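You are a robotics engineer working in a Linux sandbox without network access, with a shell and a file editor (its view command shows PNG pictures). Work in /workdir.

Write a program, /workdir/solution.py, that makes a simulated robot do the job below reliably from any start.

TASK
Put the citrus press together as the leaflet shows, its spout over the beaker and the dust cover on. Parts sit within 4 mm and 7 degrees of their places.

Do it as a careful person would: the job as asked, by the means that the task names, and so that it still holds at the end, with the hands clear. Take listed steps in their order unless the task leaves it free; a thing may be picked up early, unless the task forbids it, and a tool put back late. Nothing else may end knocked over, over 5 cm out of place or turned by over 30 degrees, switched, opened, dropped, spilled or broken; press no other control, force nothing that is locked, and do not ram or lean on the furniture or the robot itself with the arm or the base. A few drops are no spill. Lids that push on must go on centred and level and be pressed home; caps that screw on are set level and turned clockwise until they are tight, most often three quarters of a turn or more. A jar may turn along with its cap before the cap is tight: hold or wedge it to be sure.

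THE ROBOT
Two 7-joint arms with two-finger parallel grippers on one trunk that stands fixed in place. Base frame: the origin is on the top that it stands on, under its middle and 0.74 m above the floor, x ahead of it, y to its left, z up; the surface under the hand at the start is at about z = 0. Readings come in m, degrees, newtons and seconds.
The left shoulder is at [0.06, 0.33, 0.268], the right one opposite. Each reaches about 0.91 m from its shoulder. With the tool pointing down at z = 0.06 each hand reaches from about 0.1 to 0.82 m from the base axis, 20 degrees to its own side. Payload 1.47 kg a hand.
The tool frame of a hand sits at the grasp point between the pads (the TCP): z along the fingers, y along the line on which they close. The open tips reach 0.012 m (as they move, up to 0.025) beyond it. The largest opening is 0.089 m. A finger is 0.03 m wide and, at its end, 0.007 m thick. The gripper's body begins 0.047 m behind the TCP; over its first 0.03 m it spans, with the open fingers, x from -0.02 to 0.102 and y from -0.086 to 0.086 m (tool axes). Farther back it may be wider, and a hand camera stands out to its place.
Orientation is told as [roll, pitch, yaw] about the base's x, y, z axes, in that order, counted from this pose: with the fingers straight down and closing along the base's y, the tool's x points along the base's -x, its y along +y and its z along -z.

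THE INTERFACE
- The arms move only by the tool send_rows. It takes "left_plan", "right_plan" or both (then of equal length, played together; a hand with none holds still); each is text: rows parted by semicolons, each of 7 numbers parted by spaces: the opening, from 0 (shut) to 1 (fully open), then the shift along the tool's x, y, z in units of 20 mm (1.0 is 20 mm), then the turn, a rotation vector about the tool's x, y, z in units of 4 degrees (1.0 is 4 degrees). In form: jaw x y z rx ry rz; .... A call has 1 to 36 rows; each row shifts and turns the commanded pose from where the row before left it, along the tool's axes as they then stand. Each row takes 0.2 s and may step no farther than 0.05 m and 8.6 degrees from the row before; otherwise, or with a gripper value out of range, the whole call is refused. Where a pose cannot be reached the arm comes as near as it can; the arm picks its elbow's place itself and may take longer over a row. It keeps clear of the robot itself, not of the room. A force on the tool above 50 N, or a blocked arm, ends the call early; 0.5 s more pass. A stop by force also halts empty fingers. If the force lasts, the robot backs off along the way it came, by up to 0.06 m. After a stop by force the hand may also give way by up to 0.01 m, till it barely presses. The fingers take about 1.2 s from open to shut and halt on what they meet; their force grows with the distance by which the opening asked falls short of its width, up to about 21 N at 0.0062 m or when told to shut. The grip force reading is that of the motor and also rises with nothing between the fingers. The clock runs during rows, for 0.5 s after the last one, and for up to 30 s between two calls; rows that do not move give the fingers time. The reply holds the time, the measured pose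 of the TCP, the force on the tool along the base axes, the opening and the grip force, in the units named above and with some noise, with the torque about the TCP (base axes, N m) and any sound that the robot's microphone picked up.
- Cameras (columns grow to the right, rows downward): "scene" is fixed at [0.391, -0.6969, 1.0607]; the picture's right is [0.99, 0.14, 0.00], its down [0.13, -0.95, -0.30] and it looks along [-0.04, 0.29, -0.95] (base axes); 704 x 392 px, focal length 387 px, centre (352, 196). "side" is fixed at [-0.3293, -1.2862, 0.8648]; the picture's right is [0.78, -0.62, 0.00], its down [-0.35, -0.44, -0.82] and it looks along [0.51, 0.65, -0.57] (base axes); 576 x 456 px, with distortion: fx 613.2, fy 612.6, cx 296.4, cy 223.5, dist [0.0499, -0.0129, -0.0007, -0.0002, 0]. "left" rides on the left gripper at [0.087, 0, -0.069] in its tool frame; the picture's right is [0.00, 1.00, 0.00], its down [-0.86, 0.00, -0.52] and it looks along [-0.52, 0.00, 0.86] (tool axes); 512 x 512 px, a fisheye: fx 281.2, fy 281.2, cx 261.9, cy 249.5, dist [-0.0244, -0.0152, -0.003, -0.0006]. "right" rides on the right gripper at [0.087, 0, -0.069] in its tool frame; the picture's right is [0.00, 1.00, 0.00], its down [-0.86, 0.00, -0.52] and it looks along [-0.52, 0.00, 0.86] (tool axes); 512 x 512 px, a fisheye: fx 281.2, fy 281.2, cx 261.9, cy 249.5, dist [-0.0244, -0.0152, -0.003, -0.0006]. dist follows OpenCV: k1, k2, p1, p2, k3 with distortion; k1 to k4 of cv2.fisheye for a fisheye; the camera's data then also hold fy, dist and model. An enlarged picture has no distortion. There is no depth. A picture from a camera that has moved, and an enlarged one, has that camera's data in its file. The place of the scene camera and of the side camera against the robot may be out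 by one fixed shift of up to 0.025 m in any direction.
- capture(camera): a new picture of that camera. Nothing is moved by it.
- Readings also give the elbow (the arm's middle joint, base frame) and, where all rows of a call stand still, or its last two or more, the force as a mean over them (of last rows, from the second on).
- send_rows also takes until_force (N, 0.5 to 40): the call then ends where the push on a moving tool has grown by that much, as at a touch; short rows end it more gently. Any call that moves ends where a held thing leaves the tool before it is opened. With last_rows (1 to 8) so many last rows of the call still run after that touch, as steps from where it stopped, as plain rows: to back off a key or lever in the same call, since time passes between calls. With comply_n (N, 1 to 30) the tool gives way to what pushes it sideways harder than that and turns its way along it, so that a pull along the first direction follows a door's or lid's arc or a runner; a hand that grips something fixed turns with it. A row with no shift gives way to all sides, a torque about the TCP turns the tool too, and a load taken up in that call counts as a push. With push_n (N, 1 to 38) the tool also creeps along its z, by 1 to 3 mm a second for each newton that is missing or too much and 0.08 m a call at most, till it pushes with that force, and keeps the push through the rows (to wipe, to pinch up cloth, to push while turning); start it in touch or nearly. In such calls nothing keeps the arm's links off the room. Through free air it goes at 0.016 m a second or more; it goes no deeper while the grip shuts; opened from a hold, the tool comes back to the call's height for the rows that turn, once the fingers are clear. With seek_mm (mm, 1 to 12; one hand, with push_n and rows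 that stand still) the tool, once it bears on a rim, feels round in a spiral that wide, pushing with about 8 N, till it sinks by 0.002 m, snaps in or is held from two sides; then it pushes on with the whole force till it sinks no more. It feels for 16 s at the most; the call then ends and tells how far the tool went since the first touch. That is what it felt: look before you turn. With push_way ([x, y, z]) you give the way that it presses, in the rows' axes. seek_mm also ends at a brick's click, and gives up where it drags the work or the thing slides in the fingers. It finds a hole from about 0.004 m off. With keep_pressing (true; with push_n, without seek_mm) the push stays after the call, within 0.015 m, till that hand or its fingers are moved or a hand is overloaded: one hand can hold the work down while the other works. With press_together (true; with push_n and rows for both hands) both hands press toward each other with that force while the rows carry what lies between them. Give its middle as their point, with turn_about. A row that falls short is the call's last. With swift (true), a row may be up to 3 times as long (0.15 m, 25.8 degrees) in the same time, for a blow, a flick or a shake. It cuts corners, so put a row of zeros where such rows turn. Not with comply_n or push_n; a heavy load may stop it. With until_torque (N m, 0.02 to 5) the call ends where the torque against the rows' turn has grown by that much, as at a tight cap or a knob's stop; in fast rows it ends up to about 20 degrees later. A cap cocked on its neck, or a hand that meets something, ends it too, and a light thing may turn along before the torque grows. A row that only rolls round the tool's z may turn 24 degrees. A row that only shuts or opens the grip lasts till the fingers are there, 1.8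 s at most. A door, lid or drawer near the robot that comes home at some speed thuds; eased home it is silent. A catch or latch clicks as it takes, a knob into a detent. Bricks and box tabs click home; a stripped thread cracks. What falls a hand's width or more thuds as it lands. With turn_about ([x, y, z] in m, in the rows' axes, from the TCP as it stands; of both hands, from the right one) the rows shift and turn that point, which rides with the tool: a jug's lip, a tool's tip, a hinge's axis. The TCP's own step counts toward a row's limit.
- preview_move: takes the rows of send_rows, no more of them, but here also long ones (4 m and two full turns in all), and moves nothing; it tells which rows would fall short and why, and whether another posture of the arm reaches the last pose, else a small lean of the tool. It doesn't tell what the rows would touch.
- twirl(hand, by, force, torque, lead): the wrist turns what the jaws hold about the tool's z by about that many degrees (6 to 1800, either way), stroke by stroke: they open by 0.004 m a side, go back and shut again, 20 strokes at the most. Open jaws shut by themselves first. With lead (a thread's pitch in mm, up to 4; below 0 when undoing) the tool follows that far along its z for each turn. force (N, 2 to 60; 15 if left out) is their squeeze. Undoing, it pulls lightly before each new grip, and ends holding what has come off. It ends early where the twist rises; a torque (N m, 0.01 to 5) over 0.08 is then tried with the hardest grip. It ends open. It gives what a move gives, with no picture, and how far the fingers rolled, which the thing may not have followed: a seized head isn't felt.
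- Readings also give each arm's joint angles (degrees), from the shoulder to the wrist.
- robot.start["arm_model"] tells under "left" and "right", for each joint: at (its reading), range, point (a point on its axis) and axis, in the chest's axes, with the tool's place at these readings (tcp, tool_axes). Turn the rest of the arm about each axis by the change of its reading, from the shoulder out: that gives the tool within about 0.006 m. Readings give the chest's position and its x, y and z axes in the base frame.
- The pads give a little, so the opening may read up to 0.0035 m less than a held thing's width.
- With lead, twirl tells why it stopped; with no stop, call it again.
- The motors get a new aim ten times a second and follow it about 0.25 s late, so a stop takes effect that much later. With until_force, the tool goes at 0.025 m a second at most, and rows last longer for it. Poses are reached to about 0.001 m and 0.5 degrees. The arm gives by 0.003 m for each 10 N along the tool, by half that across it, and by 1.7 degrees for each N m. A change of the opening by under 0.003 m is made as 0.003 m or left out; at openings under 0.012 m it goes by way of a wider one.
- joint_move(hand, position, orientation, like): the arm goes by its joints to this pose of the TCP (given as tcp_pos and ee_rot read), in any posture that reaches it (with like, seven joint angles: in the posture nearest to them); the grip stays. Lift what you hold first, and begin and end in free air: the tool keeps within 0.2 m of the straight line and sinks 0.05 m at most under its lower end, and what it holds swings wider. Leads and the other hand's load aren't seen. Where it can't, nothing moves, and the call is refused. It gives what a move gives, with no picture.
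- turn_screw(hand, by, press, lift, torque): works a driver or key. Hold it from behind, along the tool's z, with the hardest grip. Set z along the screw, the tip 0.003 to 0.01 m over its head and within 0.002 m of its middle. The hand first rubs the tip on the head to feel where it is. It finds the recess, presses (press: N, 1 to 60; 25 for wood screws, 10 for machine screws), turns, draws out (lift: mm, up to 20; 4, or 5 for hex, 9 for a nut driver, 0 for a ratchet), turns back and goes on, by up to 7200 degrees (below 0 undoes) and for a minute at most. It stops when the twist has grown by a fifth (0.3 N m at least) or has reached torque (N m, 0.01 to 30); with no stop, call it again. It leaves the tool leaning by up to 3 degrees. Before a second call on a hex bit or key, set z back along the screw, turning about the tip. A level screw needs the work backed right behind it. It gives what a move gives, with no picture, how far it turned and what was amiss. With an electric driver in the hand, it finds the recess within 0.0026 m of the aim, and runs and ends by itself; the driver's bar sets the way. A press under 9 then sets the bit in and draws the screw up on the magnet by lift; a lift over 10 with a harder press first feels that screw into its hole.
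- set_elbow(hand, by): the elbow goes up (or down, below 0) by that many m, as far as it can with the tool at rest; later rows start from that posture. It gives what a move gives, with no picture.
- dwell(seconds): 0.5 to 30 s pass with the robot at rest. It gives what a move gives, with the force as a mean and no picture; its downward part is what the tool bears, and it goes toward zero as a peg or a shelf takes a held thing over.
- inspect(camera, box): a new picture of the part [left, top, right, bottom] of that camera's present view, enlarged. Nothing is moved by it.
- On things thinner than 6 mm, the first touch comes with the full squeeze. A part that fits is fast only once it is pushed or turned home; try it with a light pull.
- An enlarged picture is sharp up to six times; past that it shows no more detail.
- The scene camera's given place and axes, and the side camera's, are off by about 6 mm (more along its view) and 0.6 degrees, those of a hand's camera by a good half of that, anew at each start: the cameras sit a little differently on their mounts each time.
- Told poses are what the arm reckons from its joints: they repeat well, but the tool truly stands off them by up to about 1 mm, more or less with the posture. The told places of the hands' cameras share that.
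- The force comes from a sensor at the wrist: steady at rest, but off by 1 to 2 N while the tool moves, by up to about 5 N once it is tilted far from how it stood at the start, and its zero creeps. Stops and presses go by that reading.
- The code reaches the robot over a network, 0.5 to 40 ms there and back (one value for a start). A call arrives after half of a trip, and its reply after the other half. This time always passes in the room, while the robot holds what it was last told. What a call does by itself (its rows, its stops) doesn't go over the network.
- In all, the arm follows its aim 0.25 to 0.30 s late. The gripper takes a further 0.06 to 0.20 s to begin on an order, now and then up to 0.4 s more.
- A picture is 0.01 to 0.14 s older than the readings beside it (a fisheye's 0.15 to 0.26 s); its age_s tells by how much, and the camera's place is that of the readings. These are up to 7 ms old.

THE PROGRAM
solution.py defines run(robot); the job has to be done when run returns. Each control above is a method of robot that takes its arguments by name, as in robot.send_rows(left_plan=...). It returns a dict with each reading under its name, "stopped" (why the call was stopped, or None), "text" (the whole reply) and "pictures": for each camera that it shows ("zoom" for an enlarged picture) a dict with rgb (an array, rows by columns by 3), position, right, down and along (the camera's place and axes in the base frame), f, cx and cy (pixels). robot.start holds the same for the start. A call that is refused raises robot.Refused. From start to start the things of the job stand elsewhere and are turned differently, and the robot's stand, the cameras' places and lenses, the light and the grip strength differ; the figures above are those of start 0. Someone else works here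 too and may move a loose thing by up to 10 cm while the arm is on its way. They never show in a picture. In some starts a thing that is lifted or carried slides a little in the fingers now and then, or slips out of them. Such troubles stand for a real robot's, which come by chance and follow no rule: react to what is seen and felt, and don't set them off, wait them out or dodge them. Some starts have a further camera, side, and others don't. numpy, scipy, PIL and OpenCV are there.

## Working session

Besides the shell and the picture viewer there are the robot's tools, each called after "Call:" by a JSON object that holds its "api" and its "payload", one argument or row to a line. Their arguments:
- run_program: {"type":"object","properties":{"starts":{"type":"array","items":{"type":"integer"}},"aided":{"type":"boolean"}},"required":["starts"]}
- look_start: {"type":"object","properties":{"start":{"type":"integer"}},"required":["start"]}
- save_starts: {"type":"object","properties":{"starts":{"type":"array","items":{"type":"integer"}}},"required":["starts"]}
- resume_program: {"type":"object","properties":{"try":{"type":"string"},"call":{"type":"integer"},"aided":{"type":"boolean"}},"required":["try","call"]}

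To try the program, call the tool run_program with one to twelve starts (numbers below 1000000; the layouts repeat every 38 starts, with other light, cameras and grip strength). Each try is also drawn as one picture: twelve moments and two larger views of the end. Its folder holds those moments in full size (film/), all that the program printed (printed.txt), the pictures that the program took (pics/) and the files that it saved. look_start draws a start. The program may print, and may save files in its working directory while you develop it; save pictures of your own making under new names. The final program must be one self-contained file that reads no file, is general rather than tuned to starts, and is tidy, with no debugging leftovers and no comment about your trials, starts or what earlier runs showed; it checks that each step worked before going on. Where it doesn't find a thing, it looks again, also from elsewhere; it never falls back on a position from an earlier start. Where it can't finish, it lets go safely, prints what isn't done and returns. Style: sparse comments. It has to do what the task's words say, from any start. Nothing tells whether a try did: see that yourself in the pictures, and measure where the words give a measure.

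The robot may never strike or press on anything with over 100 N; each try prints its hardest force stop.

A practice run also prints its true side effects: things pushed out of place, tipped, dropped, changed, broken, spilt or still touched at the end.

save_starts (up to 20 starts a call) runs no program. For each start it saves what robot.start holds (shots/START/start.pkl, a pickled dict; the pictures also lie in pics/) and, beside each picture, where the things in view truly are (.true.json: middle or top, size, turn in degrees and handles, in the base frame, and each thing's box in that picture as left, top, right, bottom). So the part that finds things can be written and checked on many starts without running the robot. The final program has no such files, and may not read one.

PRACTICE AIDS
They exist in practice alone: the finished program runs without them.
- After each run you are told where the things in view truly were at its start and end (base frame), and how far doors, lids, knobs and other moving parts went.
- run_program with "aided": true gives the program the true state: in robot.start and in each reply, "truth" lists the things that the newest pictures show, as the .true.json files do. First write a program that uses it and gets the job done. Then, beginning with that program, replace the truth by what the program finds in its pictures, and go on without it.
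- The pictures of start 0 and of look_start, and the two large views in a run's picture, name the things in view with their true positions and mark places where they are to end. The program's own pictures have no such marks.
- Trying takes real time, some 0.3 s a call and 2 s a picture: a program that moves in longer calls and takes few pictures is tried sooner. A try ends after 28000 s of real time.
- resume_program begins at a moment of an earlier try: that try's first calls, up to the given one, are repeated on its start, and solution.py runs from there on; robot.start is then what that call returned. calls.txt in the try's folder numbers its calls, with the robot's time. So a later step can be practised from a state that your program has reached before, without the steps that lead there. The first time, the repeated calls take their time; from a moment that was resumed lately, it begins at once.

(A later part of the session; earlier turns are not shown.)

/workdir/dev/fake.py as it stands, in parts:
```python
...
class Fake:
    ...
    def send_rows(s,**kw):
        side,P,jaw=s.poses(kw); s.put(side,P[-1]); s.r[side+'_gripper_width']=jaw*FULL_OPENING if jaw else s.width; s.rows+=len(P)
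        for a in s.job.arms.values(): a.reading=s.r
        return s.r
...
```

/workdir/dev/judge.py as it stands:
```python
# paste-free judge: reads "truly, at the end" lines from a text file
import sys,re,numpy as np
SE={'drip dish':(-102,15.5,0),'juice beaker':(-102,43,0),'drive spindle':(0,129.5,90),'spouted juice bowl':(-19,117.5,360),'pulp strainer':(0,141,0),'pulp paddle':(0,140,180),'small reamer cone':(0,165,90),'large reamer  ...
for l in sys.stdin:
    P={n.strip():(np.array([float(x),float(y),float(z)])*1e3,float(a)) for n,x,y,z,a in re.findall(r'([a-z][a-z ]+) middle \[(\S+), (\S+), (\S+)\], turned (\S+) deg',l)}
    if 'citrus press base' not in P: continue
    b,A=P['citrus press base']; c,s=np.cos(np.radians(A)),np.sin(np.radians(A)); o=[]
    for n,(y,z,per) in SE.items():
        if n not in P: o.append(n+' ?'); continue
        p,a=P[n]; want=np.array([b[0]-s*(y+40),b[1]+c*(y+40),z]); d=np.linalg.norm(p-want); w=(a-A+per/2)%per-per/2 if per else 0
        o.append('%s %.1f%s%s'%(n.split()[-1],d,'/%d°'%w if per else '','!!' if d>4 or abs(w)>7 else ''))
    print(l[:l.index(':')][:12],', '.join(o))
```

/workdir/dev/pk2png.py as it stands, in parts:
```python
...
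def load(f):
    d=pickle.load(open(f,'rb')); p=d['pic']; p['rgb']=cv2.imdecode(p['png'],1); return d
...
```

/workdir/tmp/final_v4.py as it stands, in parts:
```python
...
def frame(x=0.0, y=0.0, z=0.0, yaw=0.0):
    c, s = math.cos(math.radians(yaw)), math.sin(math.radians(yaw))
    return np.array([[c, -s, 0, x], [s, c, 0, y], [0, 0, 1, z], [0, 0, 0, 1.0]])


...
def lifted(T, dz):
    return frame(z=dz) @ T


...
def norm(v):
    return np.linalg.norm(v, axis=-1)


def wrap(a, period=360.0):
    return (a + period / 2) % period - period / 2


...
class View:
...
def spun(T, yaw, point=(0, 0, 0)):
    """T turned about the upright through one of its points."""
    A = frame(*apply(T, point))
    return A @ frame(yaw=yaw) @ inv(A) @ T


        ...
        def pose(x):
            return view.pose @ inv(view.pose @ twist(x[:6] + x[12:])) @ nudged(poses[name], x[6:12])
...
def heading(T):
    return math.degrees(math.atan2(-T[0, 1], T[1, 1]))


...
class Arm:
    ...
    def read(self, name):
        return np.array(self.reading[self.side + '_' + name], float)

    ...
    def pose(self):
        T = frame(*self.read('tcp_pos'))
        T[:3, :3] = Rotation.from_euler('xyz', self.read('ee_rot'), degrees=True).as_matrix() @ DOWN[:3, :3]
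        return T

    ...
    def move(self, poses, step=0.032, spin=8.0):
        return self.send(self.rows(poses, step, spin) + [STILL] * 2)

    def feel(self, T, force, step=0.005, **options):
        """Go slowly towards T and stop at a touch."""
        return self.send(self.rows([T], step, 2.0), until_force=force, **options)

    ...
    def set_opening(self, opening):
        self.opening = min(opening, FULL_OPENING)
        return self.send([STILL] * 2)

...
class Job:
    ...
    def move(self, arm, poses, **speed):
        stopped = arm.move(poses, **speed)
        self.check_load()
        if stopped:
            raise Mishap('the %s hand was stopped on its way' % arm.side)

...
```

Call:
{"api": "resume_program", "payload": {
  "try": "046_start34",
  "call": 382
}}

```text
start 34: the program ran to its end; ended at 630 s after 0 calls; force stops 0; side effects: none; picture: runs/056_start34/film.png
truly, at the start (base frame, m): citrus press base middle [0.361, 0.117, 0.057], turned -89.0 degrees; drip dish middle [0.184, 0.115, 0.01], turned -33.0 degrees; juice beaker middle [0.357, -0.223, 0.033], turned 56.0 degrees; drive spindle middle [0.201, -0.023, 0.027], turned -22.0 degrees; spouted juice bowl middle [0.585, 0.186, 0.023], turned 41.0 degrees; pulp strainer middle [0.28, 0.329, 0.015], turned -157.0 degrees; pulp paddle middle [0.303, -0.045, 0.006], turned 89.0 degrees; small reamer cone middle [0.249, -0.253, 0.019], turned -5.0 degrees; large reamer cone middle [0.194, -0.151, 0.024], turned 47.0 degrees; dust cover middle [0.42, -0.081, 0.043], turned -91.0 degrees; leaflet middle [0.623, -0.189, 0.133], turned -93.0 degrees
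truly, at the end (base frame, m): citrus press base middle [0.361, 0.117, 0.057], turned -89.0 degrees; drip dish middle [0.299, 0.116, 0.016], turned 47.0 degrees; juice beaker middle [0.3, 0.117, 0.043], turned 43.0 degrees; spouted juice bowl middle [0.382, 0.117, 0.118], turned -88.0 degrees; pulp strainer middle [0.402, 0.117, 0.141], turned 80.0 degrees; pulp paddle middle [0.401, 0.118, 0.14], turned -89.0 degrees; large reamer cone middle [0.401, 0.118, 0.173], turned 124.0 degrees; dust cover middle [0.402, 0.116, 0.183], turned -39.0 degrees; brown mailer right front ear middle [0.021, -0.809, 0.002], turned to -0.0 degrees (shut 90.0, open 0.0); leaflet middle [0.623, -0.189, 0.133], turned -93.0 degrees; brown mailer front wall middle [0.02, -0.7, 0.002], turned to 0.0 degrees (shut 90.0, open 0.0); brown mailer right wall top middle [0.103, -0.851, 0.002], turned to 0.0 degrees (shut 90.0, open 0.0); brown mailer right outer wall middle [0.103, -0.818, 0.002], turned to -0.0 degrees (shut 90.0, open 0.0); brown mailer right inner wall middle [0.103, -0.883, 0.002], turned to 0.0 degrees (shut 90.0, open 0.0)
truly, parts that move: brown mailer right front ear turns from 90 (shut) to 0 (open) degrees: -0 at the start, -0 to -0 on the way, -0 at the end; brown mailer front wall turns from 90 (shut) to 0 (open) degrees: 0 at the start, 0 to 0 on the way, 0 at the end; brown mailer right wall top turns from 90 (shut) to 0 (open) degrees: 0 at the start, 0 to 0 on the way, 0 at the end; brown mailer right outer wall turns from 90 (shut) to 0 (open) degrees: -0 at the start, -0 to -0 on the way, -0 at the end; brown mailer right inner wall turns from 90 (shut) to 0 (open) degrees: 0 at the start, 0 to 0 on the way, 0 at the end
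STOPPED None
[]
left [[0.4014, 0.1189, 0.2338], [-0.1, 0.3, 150.8], [0.0, -0.5, 1.5], 0.0367, [39.9, -13.5, -7.5, 130.1, -2.1, 63.0, 4.3], [0.0511, 0.347, 0.5648]]
right [[-0.1766, -0.8374, 0.3502], [0.1, 0.0, 65.2], [-0.1, -0.5, -0.4], 0.0504, [-112.2, 17.6, -3.6, 74.4, 1.0, 88.0, -0.8], [0.005, -0.457, 0.531]]
```

```bash
cd /workdir && cat > solution.py <<'E'
import numpy as np
def run(robot):
    rng = np.random.default_rng(1)
    def go(jaw, rows, **o):
        r = robot.send_rows(left_plan='; '.join('%.4f %.4f %.4f %.4f 0 0 %.4f' % (jaw, *x) for x in rows), **o)
        if r['stopped'] and 'as much as was asked' not in r['stopped']: print('   STOP', r['stopped'][:100])
        return r
    def state():
        r = robot.inspect(camera='left', box=[150, 150, 380, 380])
        T = {t['name']: t for t in r['truth']}
        return ' '.join('%s %s y%d' % (n.split()[-1], [round(v * 1e3) for v in T[n]['centre']], T[n]['yaw']) for n in ('dust cover', 'pulp strainer', 'spouted juice bowl') if n in T)
    Z = (0, 0, 0, 0)
    print(state())
    for k in range(14):
        r = go(0.412, [Z] * 2)
        print(k, 'released', r['left_ft_force'], state())
        go(0, [Z] * 2)
        go(0, [(0, 0, -0.25, 0), Z, Z])
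        go(0, [(*rng.normal(0, 0.02, 2), 0, rng.normal(0, 1)), Z, Z])
        r = go(0, [(0, 0, 0.075, 0)] * 7, until_force=4)
        print('  down', r['left_tcp_pos'], r['left_ft_force'], state())
    print([l for l in r['text'].split('\n') if 'so far' in l])
E
```

```text
(no output)
```

Call:
{"api": "resume_program", "payload": {
  "try": "046_start34",
  "call": 381,
  "aided": true
}}

```text
start 34: the program ran to its end; ended at 724 s after 99 calls; force stops 0; side effects: cp cover is still touched; picture: runs/057_start34/film.png
truly, at the start (base frame, m): citrus press base middle [0.361, 0.117, 0.057], turned -89.0 degrees; drip dish middle [0.184, 0.115, 0.01], turned -33.0 degrees; juice beaker middle [0.357, -0.223, 0.033], turned 56.0 degrees; drive spindle middle [0.201, -0.023, 0.027], turned -22.0 degrees; spouted juice bowl middle [0.585, 0.186, 0.023], turned 41.0 degrees; pulp strainer middle [0.28, 0.329, 0.015], turned -157.0 degrees; pulp paddle middle [0.303, -0.045, 0.006], turned 89.0 degrees; small reamer cone middle [0.249, -0.253, 0.019], turned -5.0 degrees; large reamer cone middle [0.194, -0.151, 0.024], turned 47.0 degrees; dust cover middle [0.42, -0.081, 0.043], turned -91.0 degrees; leaflet middle [0.623, -0.189, 0.133], turned -93.0 degrees
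truly, at the end (base frame, m): citrus press base middle [0.361, 0.117, 0.057], turned -89.0 degrees; drip dish middle [0.299, 0.116, 0.016], turned 47.0 degrees; juice beaker middle [0.3, 0.117, 0.043], turned 43.0 degrees; spouted juice bowl middle [0.382, 0.117, 0.118], turned -89.0 degrees; pulp strainer middle [0.403, 0.117, 0.141], turned 81.0 degrees; pulp paddle middle [0.403, 0.117, 0.14], turned -89.0 degrees; large reamer cone middle [0.403, 0.116, 0.173], turned 124.0 degrees; dust cover middle [0.405, 0.116, 0.183], turned -61.0 degrees; brown mailer right front ear middle [0.021, -0.809, 0.002], turned to -0.0 degrees (shut 90.0, open 0.0); leaflet middle [0.623, -0.189, 0.133], turned -93.0 degrees; brown mailer front wall middle [0.02, -0.7, 0.002], turned to 0.0 degrees (shut 90.0, open 0.0); brown mailer right wall top middle [0.103, -0.851, 0.002], turned to 0.0 degrees (shut 90.0, open 0.0); brown mailer right outer wall middle [0.103, -0.818, 0.002], turned to -0.0 degrees (shut 90.0, open 0.0); brown mailer right inner wall middle [0.103, -0.883, 0.002], turned to 0.0 degrees (shut 90.0, open 0.0)
truly, parts that move: brown mailer right front ear turns from 90 (shut) to 0 (open) degrees: -0 at the start, -0 to -0 on the way, -0 at the end; brown mailer front wall turns from 90 (shut) to 0 (open) degrees: 0 at the start, 0 to 0 on the way, 0 at the end; brown mailer right wall top turns from 90 (shut) to 0 (open) degrees: 0 at the start, 0 to 0 on the way, 0 at the end; brown mailer right outer wall turns from 90 (shut) to 0 (open) degrees: -0 at the start, -0 to -0 on the way, -0 at the end; brown mailer right inner wall turns from 90 (shut) to 0 (open) degrees: 0 at the start, 0 to 0 on the way, 0 at the end
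403, 116, 183] y-61 strainer [403, 117, 141] y82 bowl [382, 117, 118] y-89
4 released [-0.3, -0.4, 1.2] cover [403, 116, 183] y-61 strainer [403, 117, 141] y82 bowl [382, 117, 118] y-89
  down [0.4007, 0.118, 0.2338] [-0.3, -0.2, 1.1] cover [403, 116, 183] y-58 strainer [403, 117, 141] y82 bowl [382, 117, 118] y-89
5 released [-0.1, -0.1, 1.1] cover [403, 116, 183] y-58 strainer [403, 117, 141] y82 bowl [382, 117, 118] y-89
  down [0.4006, 0.1178, 0.2341] [-0.8, -0.6, 1.5] cover [404, 116, 183] y-57 strainer [403, 117, 141] y82 bowl [382, 117, 118] y-89
6 released [-0.6, -0.5, 0.9] cover [404, 116, 183] y-57 strainer [403, 117, 141] y82 bowl [382, 117, 118] y-89
  down [0.4005, 0.1178, 0.2343] [-0.4, 0.0, 1.2] cover [404, 116, 183] y-57 strainer [403, 117, 141] y82 bowl [382, 117, 118] y-89
7 released [-0.2, -0.1, 0.8] cover [404, 116, 183] y-57 strainer [403, 117, 141] y82 bowl [382, 117, 118] y-89
  down [0.4002, 0.1177, 0.2342] [-0.4, -0.5, 1.2] cover [404, 115, 183] y-62 strainer [403, 117, 141] y83 bowl [382, 117, 118] y-89
8 released [-0.2, -0.3, 1.2] cover [404, 115, 183] y-62 strainer [403, 117, 141] y83 bowl [382, 117, 118] y-89
  down [0.3998, 0.1188, 0.2341] [-0.4, 0.0, 2.0] cover [404, 116, 183] y-61 strainer [403, 117, 141] y83 bowl [382, 117, 118] y-89
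9 released [-0.2, 0.0, 1.4] cover [404, 116, 183] y-61 strainer [403, 117, 141] y83 bowl [382, 117, 118] y-89
  down [0.3992, 0.119, 0.234] [-0.4, -0.4, 1.3] cover [404, 116, 183] y-62 strainer [403, 117, 141] y83 bowl [382, 117, 118] y-89
10 released [0.0, -0.3, 1.1] cover [404, 116, 183] y-62 strainer [403, 117, 141] y83 bowl [382, 117, 118] y-89
  down [0.3998, 0.119, 0.2341] [-0.4, -0.6, 1.3] cover [404, 116, 183] y-61 strainer [403, 117, 141] y83 bowl [382, 117, 118] y-89
11 released [-0.1, -0.8, 1.2] cover [404, 116, 183] y-61 strainer [403, 117, 141] y83 bowl [382, 117, 118] y-89
  down [0.4001, 0.1186, 0.234] [-0.9, 0.1, 1.4] cover [404, 115, 183] y-63 strainer [403, 116, 141] y82 bowl [382, 117, 118] y-89
12 released [-0.5, -0.3, 1.4] cover [404, 115, 183] y-63 strainer [403, 116, 141] y82 bowl [382, 117, 118] y-89
  down [0.4004, 0.119, 0.2338] [-0.6, -0.3, 0.9] cover [405, 116, 183] y-63 strainer [403, 117, 141] y81 bowl [382, 117, 118] y-89
13 released [0.0, -0.6, 0.8] cover [405, 116, 183] y-63 strainer [403, 117, 141] y81 bowl [382, 117, 118] y-89
  down [0.4004, 0.1194, 0.2342] [-1.4, -0.1, 1.5] cover [405, 116, 183] y-61 strainer [403, 117, 141] y81 bowl [382, 117, 118] y-89
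[]
```

```bash
cd /workdir && cp solution.py tmp/probe_release.py && cp tmp/final_v4.py solution.py && head -12 runs/057_start34/printed.txt; sed -n 380,392p runs/057_start34/calls.txt; python3 - <<'E'
import json,glob
for n in (416,421,423,428):
    print(n, {k:v for k,v in json.load(open('runs/045_start34/pics/%d_zoom.json'%n)).items() if k in ('position','along','age_s','t')})
E
```

```text
cover [401, 118, 183] y-75 strainer [401, 118, 141] y71 bowl [382, 117, 118] y-88
0 released [-0.2, -0.1, 1.0] cover [402, 115, 183] y-54 strainer [402, 116, 141] y83 bowl [382, 117, 118] y-89
  down [0.4016, 0.118, 0.2341] [-0.2, -0.6, 1.3] cover [404, 116, 183] y-55 strainer [403, 117, 141] y82 bowl [382, 117, 118] y-89
1 released [-0.2, -0.5, 1.2] cover [404, 116, 183] y-55 strainer [403, 117, 141] y82 bowl [382, 117, 118] y-89
  down [0.4002, 0.1181, 0.2338] [-0.2, -0.4, 1.3] cover [403, 116, 183] y-57 strainer [403, 117, 141] y82 bowl [382, 117, 118] y-89
2 released [-0.1, -0.4, 1.3] cover [403, 116, 183] y-57 strainer [403, 117, 141] y82 bowl [382, 117, 118] y-89
  down [0.4004, 0.1175, 0.2339] [-0.1, 0.1, 1.1] cover [403, 116, 183] y-58 strainer [403, 117, 141] y82 bowl [382, 117, 118] y-89
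3 released [-0.1, -0.2, 0.4] cover [403, 116, 183] y-58 strainer [403, 117, 141] y82 bowl [382, 117, 118] y-89
  down [0.4006, 0.1182, 0.2342] [-0.5, -0.3, 1.5] cover [403, 116, 183] y-61 strainer [403, 117, 141] y82 bowl [382, 117, 118] y-89
4 released [-0.3, -0.4, 1.2] cover [403, 116, 183] y-61 strainer [403, 117, 141] y82 bowl [382, 117, 118] y-89
  down [0.4007, 0.118, 0.2338] [-0.3, -0.2, 1.1] cover [403, 116, 183] y-58 strainer [403, 117, 141] y82 bowl [382, 117, 118] y-89
5 released [-0.1, -0.1, 1.1] cover [403, 116, 183] y-58 strainer [403, 117, 141] y82 bowl [382, 117, 118] y-89
380 622.4 s send_rows
381 628.9 s send_rows
382 628.9 s inspect
383 630.3 s send_rows
384 630.3 s inspect
385 631.8 s send_rows
386 632.9 s send_rows
387 634.0 s send_rows
388 635.8 s send_rows
389 635.8 s inspect
390 637.1 s send_rows
391 637.1 s inspect
392 638.7 s send_rows
416 {'position': [0.4808, -0.1418, 0.1645], 'along': [-0.3636, 0.3636, -0.8577], 'age_s': 0.18}
421 {'position': [0.414, 0.1101, 0.3742], 'along': [-0.4506, 0.2456, -0.8583], 'age_s': 0.176}
423 {'position': [0.4773, 0.0762, 0.3427], 'along': [-0.4508, 0.2457, -0.8581], 'age_s': 0.173}
428 {'position': [0.4765, 0.0762, 0.3743], 'along': [-0.4507, 0.2504, -0.8568], 'age_s': 0.167}
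```

```bash
cd /workdir && python3 - <<'E'
import numpy as np
def T(r): 
    L=[l.split() for l in open('runs/%s/calls.txt'%r)]
    return np.array([float(l[1]) for l in L]),[l[3] for l in L]
a,n=T('045_start34')
for r in ('047_start34','050_start34','055_start34','046_start34'):
    b,_=T(r); m=len(b); da,db=np.diff(a[:m]),np.diff(b)
    print(r,[(i+2,n[i+1][:4],round(da[i],1),round(db[i],1)) for i in np.flatnonzero(abs(da-db)>0.15)])
E
ls -d runs/*start95; for r in runs/*start95; do wc -l $r/calls.txt; done
```

```text
047_start34 []
050_start34 [(np.int64(259), 'join', np.float64(2.6), np.float64(2.4)), (np.int64(277), 'send', np.float64(1.1), np.float64(1.3)), (np.int64(290), 'send', np.float64(1.5), np.float64(1.7)), (np.int64(320), 'send', np.float64(1.5), np.float64(1.7)), (np.int64(322), 'send', np.float64(1.6), np.float64(1.4))]
055_start34 [(np.int64(387), 'join', np.float64(3.0), np.float64(4.9))]
046_start34 []
runs/032_start95
runs/033_start95
runs/034_start95
runs/035_start95
416 runs/032_start95/calls.txt
313 runs/033_start95/calls.txt
170 runs/034_start95/calls.txt
416 runs/035_start95/calls.txt
```

```bash
cd /workdir && (cat tmp/final_v4.py; cat <<'E'


def run(robot):
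    rng = np.random.default_rng(2)
    arm = Arm(robot, 'left'); arm.opening = 0
    def truth():
        r = robot.inspect(camera='left', box=[150, 150, 380, 380])
        T = {t['name']: t for t in r['truth']}
        return [(np.array(T[n]['centre']), T[n]['yaw']) for n in ('dust cover', 'pulp strainer')]
    def told(k, what):
        s = arm.reading['stopped']
        if s and 'as much as was asked' not in s: print(k, what, 'STOP', s[:90], arm.read('ft_force'))
    home = arm.pose; seat = np.array([0.401, 0.1177]); jumps = 0
    (c, _), _ = truth(); off = home[:2, 3] - c[:2]
    for k in range(70):
        arm.move([lifted(arm.pose, 0.008)]); told(k, 'lift')
        (c, _), _ = truth()
        T = frame(*(seat - c[:2] + rng.normal(0, 0.0005, 2))) @ spun(arm.pose, wrap(heading(home) - heading(arm.pose)) + rng.uniform(-12, 12))
        arm.move([T]); told(k, 'shift')
        arm.feel(lifted(T, home[2, 3] - 0.004 - T[2, 3]), 4, 0.0015); told(k, 'lower')
        (c0, y0), (s0, z0) = truth()
        arm.set_opening(0.0366); told(k, 'open')
        (c1, y1), (s1, z1) = truth()
        if abs(wrap(y1 - y0)) > 3 or norm(c1 - c0) > 0.0015:
            jumps += 1; print(k, 'jump', ((c0[:2] - seat) * 1e3).round(1), ((c1 - c0) * 1e3).round(), round(wrap(y1 - y0)), round(wrap(z1 - z0)))
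        arm.move([frame(*(c1[:2] + off - arm.pose[:2, 3]), home[2, 3] - arm.pose[2, 3]) @ arm.pose]); told(k, 'recentre')
        arm.set_opening(0); told(k, 'shut')
    print('jumps', jumps)
E
) > solution.py
```

```text
(no output)
```

Call:
{"api": "resume_program", "payload": {
  "try": "046_start34",
  "call": 381,
  "aided": true
}}

```text
start 34: the program ran to its end; ended at 1229 s after 632 calls; force stops 0; side effects: cp cover is still touched; picture: runs/058_start34/film.png
truly, at the start (base frame, m): citrus press base middle [0.361, 0.117, 0.057], turned -89.0 degrees; drip dish middle [0.184, 0.115, 0.01], turned -33.0 degrees; juice beaker middle [0.357, -0.223, 0.033], turned 56.0 degrees; drive spindle middle [0.201, -0.023, 0.027], turned -22.0 degrees; spouted juice bowl middle [0.585, 0.186, 0.023], turned 41.0 degrees; pulp strainer middle [0.28, 0.329, 0.015], turned -157.0 degrees; pulp paddle middle [0.303, -0.045, 0.006], turned 89.0 degrees; small reamer cone middle [0.249, -0.253, 0.019], turned -5.0 degrees; large reamer cone middle [0.194, -0.151, 0.024], turned 47.0 degrees; dust cover middle [0.42, -0.081, 0.043], turned -91.0 degrees; leaflet middle [0.623, -0.189, 0.133], turned -93.0 degrees
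truly, at the end (base frame, m): citrus press base middle [0.361, 0.117, 0.057], turned -89.0 degrees; drip dish middle [0.299, 0.116, 0.016], turned 47.0 degrees; juice beaker middle [0.3, 0.117, 0.043], turned 43.0 degrees; spouted juice bowl middle [0.381, 0.117, 0.118], turned -87.0 degrees; pulp strainer middle [0.401, 0.117, 0.141], turned 72.0 degrees; pulp paddle middle [0.401, 0.118, 0.14], turned -90.0 degrees; large reamer cone middle [0.401, 0.117, 0.173], turned 123.0 degrees; dust cover middle [0.401, 0.117, 0.183], turned -66.0 degrees; brown mailer right front ear middle [0.021, -0.809, 0.002], turned to -0.0 degrees (shut 90.0, open 0.0); leaflet middle [0.623, -0.189, 0.133], turned -93.0 degrees; brown mailer front wall middle [0.02, -0.7, 0.002], turned to 0.0 degrees (shut 90.0, open 0.0); brown mailer right wall top middle [0.103, -0.851, 0.002], turned to 0.0 degrees (shut 90.0, open 0.0); brown mailer right outer wall middle [0.103, -0.818, 0.002], turned to -0.0 degrees (shut 90.0, open 0.0); brown mailer right inner wall middle [0.103, -0.883, 0.002], turned to 0.0 degrees (shut 90.0, open 0.0)
truly, parts that move: brown mailer right front ear turns from 90 (shut) to 0 (open) degrees: -0 at the start, -0 to -0 on the way, -0 at the end; brown mailer front wall turns from 90 (shut) to 0 (open) degrees: 0 at the start, 0 to 0 on the way, 0 at the end; brown mailer right wall top turns from 90 (shut) to 0 (open) degrees: 0 at the start, 0 to 0 on the way, 0 at the end; brown mailer right outer wall turns from 90 (shut) to 0 (open) degrees: -0 at the start, -0 to -0 on the way, -0 at the end; brown mailer right inner wall turns from 90 (shut) to 0 (open) degrees: 0 at the start, 0 to 0 on the way, 0 at the end
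5 jump [-2.   2.3] [ 1. -1. -1.] 0 0
jumps 1
```

```bash
cd /workdir && cp solution.py tmp/probe_cover.py && cp tmp/final_v4.py solution.py && cat runs/058_start34/printed.txt | head -50
```

```text
5 jump [-2.   2.3] [ 1. -1. -1.] 0 0
jumps 1
```

```bash
cd /workdir && cmp solution.py tmp/final_v4.py && echo final in place
```

```text
final in place
```

Call:
{"api": "run_program", "payload": {
  "starts": [300,323,410,502,611,777],
  "aided": false
}}

```text
start 300: the program ran to its end; ended at 527 s after 335 calls; force stops 0; side effects: none; picture: runs/059_start300/film.png
truly, at the start (base frame, m): citrus press base middle [0.361, 0.117, 0.057], turned -89.0 degrees; drip dish middle [0.184, 0.115, 0.01], turned -33.0 degrees; juice beaker middle [0.357, -0.223, 0.033], turned 56.0 degrees; drive spindle middle [0.201, -0.023, 0.027], turned -22.0 degrees; spouted juice bowl middle [0.585, 0.186, 0.023], turned 41.0 degrees; pulp strainer middle [0.28, 0.329, 0.015], turned -157.0 degrees; pulp paddle middle [0.303, -0.045, 0.006], turned 89.0 degrees; small reamer cone middle [0.249, -0.253, 0.019], turned -5.0 degrees; large reamer cone middle [0.194, -0.151, 0.024], turned 47.0 degrees; dust cover middle [0.42, -0.081, 0.043], turned -91.0 degrees; leaflet middle [0.623, -0.189, 0.133], turned -93.0 degrees
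truly, at the end (base frame, m): citrus press base middle [0.361, 0.117, 0.057], turned -89.0 degrees; drip dish middle [0.3, 0.115, 0.016], turned 47.0 degrees; juice beaker middle [0.3, 0.117, 0.043], turned 42.0 degrees; drive spindle middle [0.402, 0.118, 0.129], turned 4.0 degrees; spouted juice bowl middle [0.382, 0.118, 0.118], turned -88.0 degrees; pulp strainer middle [0.401, 0.119, 0.141], turned 69.0 degrees; pulp paddle middle [0.402, 0.118, 0.14], turned 95.0 degrees; small reamer cone middle [0.401, 0.118, 0.165], turned 92.0 degrees; large reamer cone middle [0.401, 0.117, 0.173], turned 93.0 degrees; dust cover middle [0.402, 0.119, 0.183], turned -74.0 degrees; brown mailer right front ear middle [0.021, -0.809, 0.002], turned to -0.0 degrees (shut 90.0, open 0.0); brown mailer front wall middle [0.02, -0.7, 0.002], turned to 0.0 degrees (shut 90.0, open 0.0); brown mailer right wall top middle [0.103, -0.851, 0.002], turned to 0.0 degrees (shut 90.0, open 0.0); brown mailer right outer wall middle [0.103, -0.818, 0.002], turned to -0.0 degrees (shut 90.0, open 0.0); brown mailer right inner wall middle [0.103, -0.883, 0.002], turned to 0.0 degrees (shut 90.0, open 0.0)
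truly, parts that move: brown mailer front wall turns from 90 (shut) to 0 (open) degrees: 0 at the start, 0 to 0 on the way, 0 at the end; brown mailer right wall top turns from 90 (shut) to 0 (open) degrees: 0 at the start, 0 to 0 on the way, 0 at the end; brown mailer right outer wall turns from 90 (shut) to 0 (open) degrees: -0 at the start, -0 to -0 on the way, -0 at the end; brown mailer right inner wall turns from 90 (shut) to 0 (open) degrees: 0 at the start, 0 to 0 on the way, 0 at the end; brown mailer right front ear turns from 90 (shut) to 0 (open) degrees: -0 at the start, -0 to -0 on the way, -0 at the end; brown mailer left back ear turns from 90 (shut) to 0 (open) degrees: 0 at the start, 0 to 0 on the way, 0 at the end; brown mailer left lid wing turns from 90 (shut) to 0 (open) degrees: 0 at the start, 0 to 0 on the way, 0 at the end; brown mailer left inner wall turns from 90 (shut) to 0 (open) degrees: 0 at the start, 0 to 0 on the way, 0 at the end

start 323: the program ran to its end; ended at 508 s after 310 calls; force stops 0; side effects: none; picture: runs/059_start323/film.png
truly, at the start (base frame, m): citrus press base middle [0.424, 0.056, 0.057], turned -88.0 degrees; drip dish middle [0.211, 0.022, 0.01], turned 49.0 degrees; juice beaker middle [0.469, -0.263, 0.033], turned 141.0 degrees; drive spindle middle [0.293, 0.106, 0.027], turned -170.0 degrees; spouted juice bowl middle [0.505, 0.27, 0.023], turned 92.0 degrees; pulp strainer middle [0.271, 0.274, 0.015], turned 42.0 degrees; pulp paddle middle [0.239, -0.235, 0.006], turned -128.0 degrees; small reamer cone middle [0.272, -0.116, 0.019], turned 100.0 degrees; large reamer cone middle [0.35, -0.275, 0.024], turned -3.0 degrees; dust cover middle [0.448, -0.124, 0.043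], turned -91.0 degrees; oregano pot middle [0.425, 0.43, 0.043], turned -85.0 degrees; paprika pot middle [0.335, 0.43, 0.043], turned -82.0 degrees; leaflet middle [0.631, -0.256, 0.133], turned -90.0 degrees; turmeric pot middle [0.44, 0.515, 0.043], turned -102.0 degrees
truly, at the end (base frame, m): citrus press base middle [0.424, 0.056, 0.057], turned -88.0 degrees; drip dish middle [0.361, 0.053, 0.016], turned 123.0 degrees; juice beaker middle [0.362, 0.054, 0.043], turned -157.0 degrees; spouted juice bowl middle [0.446, 0.056, 0.118], turned -87.0 degrees; pulp strainer middle [0.465, 0.058, 0.141], turned 118.0 degrees; pulp paddle middle [0.464, 0.058, 0.14], turned 96.0 degrees; small reamer cone middle [0.465, 0.058, 0.165], turned 92.0 degrees; large reamer cone middle [0.464, 0.058, 0.173], turned 30.0 degrees; dust cover middle [0.465, 0.058, 0.183], turned -69.0 degrees
truly, parts that move: brown mailer front wall turns from 90 (shut) to 0 (open) degrees: 0 at the start, 0 to 0 on the way, 0 at the end; brown mailer left front ear turns from 90 (shut) to 0 (open) degrees: -0 at the start, -0 to -0 on the way, -0 at the end; brown mailer left back ear turns from 90 (shut) to 0 (open) degrees: 0 at the start, 0 to 0 on the way, 0 at the end; brown mailer left inner wall turns from 90 (shut) to 0 (open) degrees: 0 at the start, 0 to 0 on the way, 0 at the end; brown mailer left lid wing turns from 90 (shut) to 0 (open) degrees: 0 at the start, 0 to 0 on the way, 0 at the end; brown mailer left wall top turns from 90 (shut) to 0 (open) degrees: 0 at the start, 0 to 0 on the way, 0 at the end; brown mailer left outer wall turns from 90 (shut) to 0 (open) degrees: -0 at the start, -0 to -0 on the way, -0 at the end; brown mailer right front ear turns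 from 90 (shut) to 0 (open) degrees: -0 at the start, -0 to -0 on the way, -0 at the end

start 410: the program ran to its end; ended at 653 s after 401 calls; force stops 0; side effects: none; picture: runs/059_start410/film.png
truly, at the start (base frame, m): citrus press base middle [0.37, -0.009, 0.057], turned -99.0 degrees; drip dish middle [0.185, -0.096, 0.01], turned -166.0 degrees; juice beaker middle [0.472, -0.299, 0.033], turned -156.0 degrees; drive spindle middle [0.278, -0.183, 0.027], turned 151.0 degrees; spouted juice bowl middle [0.396, 0.174, 0.023], turned -176.0 degrees; pulp strainer middle [0.167, 0.19, 0.015], turned 7.0 degrees; pulp paddle middle [0.116, -0.222, 0.006], turned -28.0 degrees; small reamer cone middle [0.195, 0.067, 0.019], turned -162.0 degrees; large reamer cone middle [0.199, -0.331, 0.024], turned -82.0 degrees; dust cover middle [0.434, -0.176, 0.043], turned -81.0 degrees; leaflet middle [0.629, -0.28, 0.133], turned -90.0 degrees
truly, at the end (base frame, m): citrus press base middle [0.37, -0.009, 0.057], turned -99.0 degrees; drip dish middle [0.308, 0.001, 0.016], turned -72.0 degrees; juice beaker middle [0.309, 0.002, 0.043], turned -103.0 degrees; drive spindle middle [0.409, -0.015, 0.129], turned 171.0 degrees; spouted juice bowl middle [0.391, -0.012, 0.118], turned -99.0 degrees; pulp strainer middle [0.41, -0.014, 0.141], turned -34.0 degrees; pulp paddle middle [0.41, -0.015, 0.14], turned 82.0 degrees; small reamer cone middle [0.41, -0.015, 0.165], turned 171.0 degrees; large reamer cone middle [0.41, -0.014, 0.173], turned -65.0 degrees; dust cover middle [0.411, -0.014, 0.183], turned -89.0 degrees
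truly, parts that move: brown mailer front wall turns from 90 (shut) to 0 (open) degrees: 0 at the start, 0 to 0 on the way, 0 at the end; brown mailer right front ear turns from 90 (shut) to 0 (open) degrees: -0 at the start, -0 to -0 on the way, -0 at the end; brown mailer left front ear turns from 90 (shut) to 0 (open) degrees: -0 at the start, -0 to -0 on the way, -0 at the end; brown mailer left back ear turns from 90 (shut) to 0 (open) degrees: 0 at the start, 0 to 0 on the way, 0 at the end; brown mailer left inner wall turns from 90 (shut) to 0 (open) degrees: 0 at the start, 0 to 0 on the way, 0 at the end; brown mailer left lid wing turns from 90 (shut) to 0 (open) degrees: 0 at the start, 0 to 0 on the way, 0 at the end; brown mailer left outer wall turns from 90 (shut) to 0 (open) degrees: -0 at the start, -0 to -0 on the way, -0 at the end; brown mailer back wall turns from 90 (shut) to 0 (open) degrees: -0 at the start, -0 to -0 on the way, -0 at the end
Looking again: the cover slipped out of the fingers.

start 502: the program ran to its end; ended at 702 s after 419 calls; force stops 0; side effects: none; picture: runs/059_start502/film.png
truly, at the start (base frame, m): citrus press base middle [0.174, 0.009, 0.057], turned 177.0 degrees; drip dish middle [0.155, 0.217, 0.01], turned 48.0 degrees; juice beaker middle [0.395, -0.013, 0.033], turned -160.0 degrees; drive spindle middle [0.363, -0.419, 0.027], turned 116.0 degrees; spouted juice bowl middle [0.496, 0.145, 0.023], turned 11.0 degrees; pulp strainer middle [0.324, 0.265, 0.015], turned -80.0 degrees; pulp paddle middle [0.315, 0.032, 0.006], turned 73.0 degrees; small reamer cone middle [0.175, -0.174, 0.019], turned 20.0 degrees; large reamer cone middle [0.233, -0.269, 0.024], turned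 -118.0 degrees; dust cover middle [0.372, -0.193, 0.043], turned -91.0 degrees; leaflet middle [0.636, -0.312, 0.133], turned -91.0 degrees; paprika pot middle [0.335, 0.43, 0.043], turned -82.0 degrees; oregano pot middle [0.425, 0.43, 0.043], turned -85.0 degrees
truly, at the end (base frame, m): citrus press base middle [0.174, 0.009, 0.057], turned 177.0 degrees; drip dish middle [0.178, 0.072, 0.016], turned 105.0 degrees; juice beaker middle [0.178, 0.073, 0.043], turned -119.0 degrees; drive spindle middle [0.172, -0.031, 0.129], turned 175.0 degrees; spouted juice bowl middle [0.174, -0.012, 0.118], turned 176.0 degrees; pulp strainer middle [0.173, -0.031, 0.141], turned -99.0 degrees; pulp paddle middle [0.172, -0.031, 0.14], turned 177.0 degrees; small reamer cone middle [0.172, -0.032, 0.165], turned -4.0 degrees; large reamer cone middle [0.172, -0.032, 0.173], turned -167.0 degrees; dust cover middle [0.173, -0.031, 0.183], turned -75.0 degrees
truly, parts that move: brown mailer front wall turns from 90 (shut) to 0 (open) degrees: 0 at the start, 0 to 0 on the way, 0 at the end; brown mailer left front ear turns from 90 (shut) to 0 (open) degrees: -0 at the start, -0 to -0 on the way, -0 at the end; brown mailer left back ear turns from 90 (shut) to 0 (open) degrees: 0 at the start, 0 to 0 on the way, 0 at the end; brown mailer left inner wall turns from 90 (shut) to 0 (open) degrees: 0 at the start, 0 to 0 on the way, 0 at the end; brown mailer left lid wing turns from 90 (shut) to 0 (open) degrees: 0 at the start, 0 to 0 on the way, 0 at the end; brown mailer left wall top turns from 90 (shut) to 0 (open) degrees: 0 at the start, 0 to 0 on the way, 0 at the end; brown mailer left outer wall turns from 90 (shut) to 0 (open) degrees: -0 at the start, -0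 to -0 on the way, -0 at the end; brown mailer right front ear turns from 90 (shut) to 0 (open) degrees: -0 at the start, -0 to -0 on the way, -0 at the end
Looking again: the bowl slipped out of the fingers.
Looking again: the cover slipped out of the fingers.

start 611: the program ran to its end; ended at 610 s after 364 calls; force stops 0; side effects: none; picture: runs/059_start611/film.png
truly, at the start (base frame, m): citrus press base middle [0.383, 0.033, 0.057], turned -98.0 degrees; drip dish middle [0.166, 0.156, 0.01], turned -23.0 degrees; juice beaker middle [0.416, -0.315, 0.033], turned 0.0 degrees; drive spindle middle [0.48, -0.275, 0.027], turned -7.0 degrees; spouted juice bowl middle [0.484, 0.235, 0.023], turned 25.0 degrees; pulp strainer middle [0.217, 0.291, 0.015], turned 15.0 degrees; pulp paddle middle [0.187, -0.049, 0.006], turned -70.0 degrees; small reamer cone middle [0.142, -0.21, 0.019], turned 175.0 degrees; large reamer cone middle [0.271, -0.229, 0.024], turned 120.0 degrees; dust cover middle [0.39, -0.13, 0.043], turned -87.0 degrees; leaflet middle [0.622, -0.228, 0.133], turned -94.0 degrees; paprika pot middle [0.335, 0.43, 0.043], turned -82.0 degrees; oregano pot middle [0.425, 0.43, 0.043], turned -85.0 degrees
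truly, at the end (base frame, m): citrus press base middle [0.383, 0.033, 0.057], turned -98.0 degrees; drip dish middle [0.321, 0.042, 0.016], turned 59.0 degrees; juice beaker middle [0.322, 0.043, 0.043], turned -23.0 degrees; drive spindle middle [0.423, 0.027, 0.129], turned -8.0 degrees; spouted juice bowl middle [0.404, 0.029, 0.118], turned -99.0 degrees; pulp strainer middle [0.423, 0.027, 0.141], turned -89.0 degrees; pulp paddle middle [0.424, 0.028, 0.14], turned -98.0 degrees; small reamer cone middle [0.424, 0.027, 0.165], turned 82.0 degrees; large reamer cone middle [0.424, 0.027, 0.173], turned 157.0 degrees; dust cover middle [0.424, 0.027, 0.183], turned -64.0 degrees; brown mailer front wall middle [0.02, -0.8, 0.002], turned to 0.0 degrees (shut 90.0, open 0.0); brown mailer right front ear middle [0.021, -0.909, 0.002], turned to -0.0 degrees (shut 90.0, open 0.0); brown mailer left front ear middle [0.021, -0.691, 0.002], turned to -0.0 degrees (shut 90.0, open 0.0); leaflet middle [0.622, -0.228, 0.133], turned -94.0 degrees; brown mailer middle [0.103, -0.8, 0.002], turned -90.0 degrees
truly, parts that move: brown mailer front wall turns from 90 (shut) to 0 (open) degrees: 0 at the start, 0 to 0 on the way, 0 at the end; brown mailer right front ear turns from 90 (shut) to 0 (open) degrees: -0 at the start, -0 to -0 on the way, -0 at the end; brown mailer left front ear turns from 90 (shut) to 0 (open) degrees: -0 at the start, -0 to -0 on the way, -0 at the end; brown mailer left back ear turns from 90 (shut) to 0 (open) degrees: 0 at the start, 0 to 0 on the way, 0 at the end; brown mailer left lid wing turns from 90 (shut) to 0 (open) degrees: 0 at the start, 0 to 0 on the way, 0 at the end; brown mailer left outer wall turns from 90 (shut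) to 0 (open) degrees: -0 at the start, -0 to -0 on the way, -0 at the end; brown mailer back wall turns from 90 (shut) to 0 (open) degrees: -0 at the start, -0 to -0 on the way, -0 at the end; brown mailer lid turns from 90 (shut) to 0 (open) degrees: -0 at the start, -0 to -0 on the way, -0 at the end
Looking again: the strainer is not where it was.

start 777: the program ran to its end; ended at 550 s after 331 calls; force stops 0; side effects: none; picture: runs/059_start777/film.png
truly, at the start (base frame, m): citrus press base middle [0.379, -0.096, 0.057], turned -85.0 degrees; drip dish middle [0.193, 0.024, 0.01], turned 143.0 degrees; juice beaker middle [0.466, -0.448, 0.033], turned -175.0 degrees; drive spindle middle [0.172, -0.132, 0.027], turned 106.0 degrees; spouted juice bowl middle [0.573, 0.086, 0.023], turned -94.0 degrees; pulp strainer middle [0.213, 0.186, 0.015], turned -165.0 degrees; pulp paddle middle [0.336, -0.416, 0.006], turned -119.0 degrees; small reamer cone middle [0.255, -0.247, 0.019], turned -125.0 degrees; large reamer cone middle [0.07, -0.13, 0.024], turned 54.0 degrees; dust cover middle [0.434, -0.273, 0.043], turned -94.0 degrees; terracotta sample middle [0.23, -0.7, 0.008], turned -85.0 degrees; leaflet middle [0.632, -0.314, 0.133], turned -88.0 degrees; brown mailer left lid wing middle [0.269, -0.801, 0.002], turned to 0.0 degrees (shut 90.0, open 0.0); brown mailer left back ear middle [0.186, -0.791, 0.002], turned to 0.0 degrees (shut 90.0, open 0.0); brown mailer left inner wall middle [0.103, -0.717, 0.002], turned to 0.0 degrees (shut 90.0, open 0.0)
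truly, at the end (base frame, m): citrus press base middle [0.379, -0.096, 0.057], turned -85.0 degrees; drip dish middle [0.317, -0.101, 0.016], turned 116.0 degrees; juice beaker middle [0.317, -0.101, 0.043], turned -110.0 degrees; drive spindle middle [0.419, -0.093, 0.129], turned 5.0 degrees; spouted juice bowl middle [0.399, -0.094, 0.118], turned -84.0 degrees; pulp strainer middle [0.418, -0.093, 0.141], turned 155.0 degrees; pulp paddle middle [0.419, -0.092, 0.14], turned -85.0 degrees; small reamer cone middle [0.418, -0.093, 0.165], turned -85.0 degrees; large reamer cone middle [0.418, -0.094, 0.173], turned 105.0 degrees; dust cover middle [0.418, -0.091, 0.183], turned -101.0 degrees; leaflet middle [0.632, -0.314, 0.133], turned -88.0 degrees
truly, parts that move: brown mailer left lid wing turns from 90 (shut) to 0 (open) degrees: 0 at the start, 0 to 0 on the way, 0 at the end; brown mailer left back ear turns from 90 (shut) to 0 (open) degrees: 0 at the start, 0 to 0 on the way, 0 at the end; brown mailer left inner wall turns from 90 (shut) to 0 (open) degrees: 0 at the start, 0 to 0 on the way, 0 at the end; brown mailer left front ear turns from 90 (shut) to 0 (open) degrees: -0 at the start, -0 to -0 on the way, -0 at the end; brown mailer left wall top turns from 90 (shut) to 0 (open) degrees: 0 at the start, 0 to 0 on the way, 0 at the end; brown mailer left outer wall turns from 90 (shut) to 0 (open) degrees: -0 at the start, -0 to -0 on the way, -0 at the end; brown mailer front wall turns from 90 (shut) to 0 (open) degrees: 0 at the start, 0 to 0 on the way, 0 at the end; brown mailer right front ear turns from 90 (shut) to 0 (open) degrees: -0 at the start, -0 to -0 on the way, -0 at the end
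```

```bash
cd /workdir && python3 dev/judge.py <<E
300: citrus press base middle [0.361, 0.117, 0.057], turned -89.0 degrees; drip dish middle [0.3, 0.115, 0.016], turned 47.0 degrees; juice beaker middle [0.3, 0.117, 0.043], turned 42.0 degrees; drive spindle middle [0.402, 0.118, 0.129], turned 4.0 degrees; spouted juice bowl middle [0.382, 0.118, 0.118], turned -88.0 degrees; pulp strainer middle [0.401, 0.119, 0.141], turned 69.0 degrees; pulp paddle middle [0.402, 0.118, 0.14], turned 95.0 degrees; small reamer cone middle [0.401, 0.118, 0.165], turned 92.0 degrees; large reamer cone middle [0.401, 0.117, 0.173], turned 93.0 degrees; dust cover middle [0.402, 0.119, 0.183], turned -74.0 degrees
323: citrus press base middle [0.424, 0.056, 0.057], turned -88.0 degrees; drip dish middle [0.361, 0.053, 0.016], turned 123.0 degrees; juice beaker middle [0.362, 0.054, 0.043], turned -157.0 degrees; spouted juice bowl middle [0.446, 0.056, 0.118], turned -87.0 degrees; pulp strainer middle [0.465, 0.058, 0.141], turned 118.0 degrees; pulp paddle middle [0.464, 0.058, 0.14], turned 96.0 degrees; small reamer cone middle [0.465, 0.058, 0.165], turned 92.0 degrees; large reamer cone middle [0.464, 0.058, 0.173], turned 30.0 degrees; dust cover middle [0.465, 0.058, 0.183], turned -69.0 degrees
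410: citrus press base middle [0.37, -0.009, 0.057], turned -99.0 degrees; drip dish middle [0.308, 0.001, 0.016], turned -72.0 degrees; juice beaker middle [0.309, 0.002, 0.043], turned -103.0 degrees; drive spindle middle [0.409, -0.015, 0.129], turned 171.0 degrees; spouted juice bowl middle [0.391, -0.012, 0.118], turned -99.0 degrees; pulp strainer middle [0.41, -0.014, 0.141], turned -34.0 degrees; pulp paddle middle [0.41, -0.015, 0.14], turned 82.0 degrees; small reamer cone middle [0.41, -0.015, 0.165], turned 171.0 degrees; large reamer cone middle [0.41, -0.014, 0.173], turned -65.0 degrees; dust cover middle [0.411, -0.014, 0.183], turned -89.0 degrees
502: citrus press base middle [0.174, 0.009, 0.057], turned 177.0 degrees; drip dish middle [0.178, 0.072, 0.016], turned 105.0 degrees; juice beaker middle [0.178, 0.073, 0.043], turned -119.0 degrees; drive spindle middle [0.172, -0.031, 0.129], turned 175.0 degrees; spouted juice bowl middle [0.174, -0.012, 0.118], turned 176.0 degrees; pulp strainer middle [0.173, -0.031, 0.141], turned -99.0 degrees; pulp paddle middle [0.172, -0.031, 0.14], turned 177.0 degrees; small reamer cone middle [0.172, -0.032, 0.165], turned -4.0 degrees; large reamer cone middle [0.172, -0.032, 0.173], turned -167.0 degrees; dust cover middle [0.173, -0.031, 0.183], turned -75.0 degrees
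611: citrus press base middle [0.383, 0.033, 0.057], turned -98.0 degrees; drip dish middle [0.321, 0.042, 0.016], turned 59.0 degrees; juice beaker middle [0.322, 0.043, 0.043], turned -23.0 degrees; drive spindle middle [0.423, 0.027, 0.129], turned -8.0 degrees; spouted juice bowl middle [0.404, 0.029, 0.118], turned -99.0 degrees; pulp strainer middle [0.423, 0.027, 0.141], turned -89.0 degrees; pulp paddle middle [0.424, 0.028, 0.14], turned -98.0 degrees; small reamer cone middle [0.424, 0.027, 0.165], turned 82.0 degrees; large reamer cone middle [0.424, 0.027, 0.173], turned 157.0 degrees; dust cover middle [0.424, 0.027, 0.183], turned -64.0 degrees
777: citrus press base middle [0.379, -0.096, 0.057], turned -85.0 degrees; drip dish middle [0.317, -0.101, 0.016], turned 116.0 degrees; juice beaker middle [0.317, -0.101, 0.043], turned -110.0 degrees; drive spindle middle [0.419, -0.093, 0.129], turned 5.0 degrees; spouted juice bowl middle [0.399, -0.094, 0.118], turned -84.0 degrees; pulp strainer middle [0.418, -0.093, 0.141], turned 155.0 degrees; pulp paddle middle [0.419, -0.092, 0.14], turned -85.0 degrees; small reamer cone middle [0.418, -0.093, 0.165], turned -85.0 degrees; large reamer cone middle [0.418, -0.094, 0.173], turned 105.0 degrees; dust cover middle [0.418, -0.091, 0.183], turned -101.0 degrees
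E
cmp solution.py tmp/final_v4.py && cmp solution.py runs/059_start777/solution.py && cmp solution.py runs/045_start32/solution.py && echo "solution.py is the tested file"; grep -H . runs/045_start3?/printed.txt runs/059_*/printed.txt
```

```text
300 dish 1.4, beaker 1.5, spindle 1.2/3°, bowl 0.8/1°, strainer 1.3, paddle 1.1/4°, cone 0.3/1°, cone 0.7, cover 1.6
323 dish 1.4, beaker 0.2, drive spindle ?, bowl 1.3/1°, strainer 1.2, paddle 0.6/4°, cone 1.2/0°, cone 0.6, cover 1.2
410 dish 1.0, beaker 1.3, spindle 0.8/0°, bowl 0.6/0°, strainer 1.4, paddle 0.6/1°, cone 0.6/0°, cone 1.4, cover 2.0
502 dish 1.4, beaker 2.2, spindle 0.5/-2°, bowl 1.2/-1°, strainer 1.1, paddle 0.1/0°, cone 1.1/-1°, cone 1.1, cover 1.1
611 dish 0.9, beaker 1.4, spindle 0.8/0°, bowl 1.2/-1°, strainer 0.6, paddle 1.5/0°, cone 1.5/0°, cone 1.5, cover 1.5
777 dish 0.7, beaker 0.5, spindle 0.7/0°, bowl 1.1/1°, strainer 1.0, paddle 0.5/0°, cone 1.0/0°, cone 1.7, cover 1.7
solution.py is the tested file
runs/045_start32/printed.txt:Looking again: the beaker is not where it was.
runs/045_start32/printed.txt:Looking again: the bowl slipped out of the fingers.
runs/045_start32/printed.txt:Looking again: the strainer slipped out of the fingers.
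runs/045_start34/printed.txt:Looking again: the paddle is not where it was.
runs/045_start35/printed.txt:Looking again: the right hand was stopped on its way.
runs/045_start35/printed.txt:Looking again: the strainer is not where it was.
runs/045_start35/printed.txt:Looking again: the strainer was not found.
runs/045_start36/printed.txt:Looking again: the spindle slipped out of the fingers.
runs/045_start36/printed.txt:Looking again: the large cone slipped out of the fingers.
runs/045_start37/printed.txt:Looking again: the small cone is not where it was.
runs/059_start410/printed.txt:Looking again: the cover slipped out of the fingers.
runs/059_start502/printed.txt:Looking again: the bowl slipped out of the fingers.
runs/059_start502/printed.txt:Looking again: the cover slipped out of the fingers.
runs/059_start611/printed.txt:Looking again: the strainer is not where it was.
```

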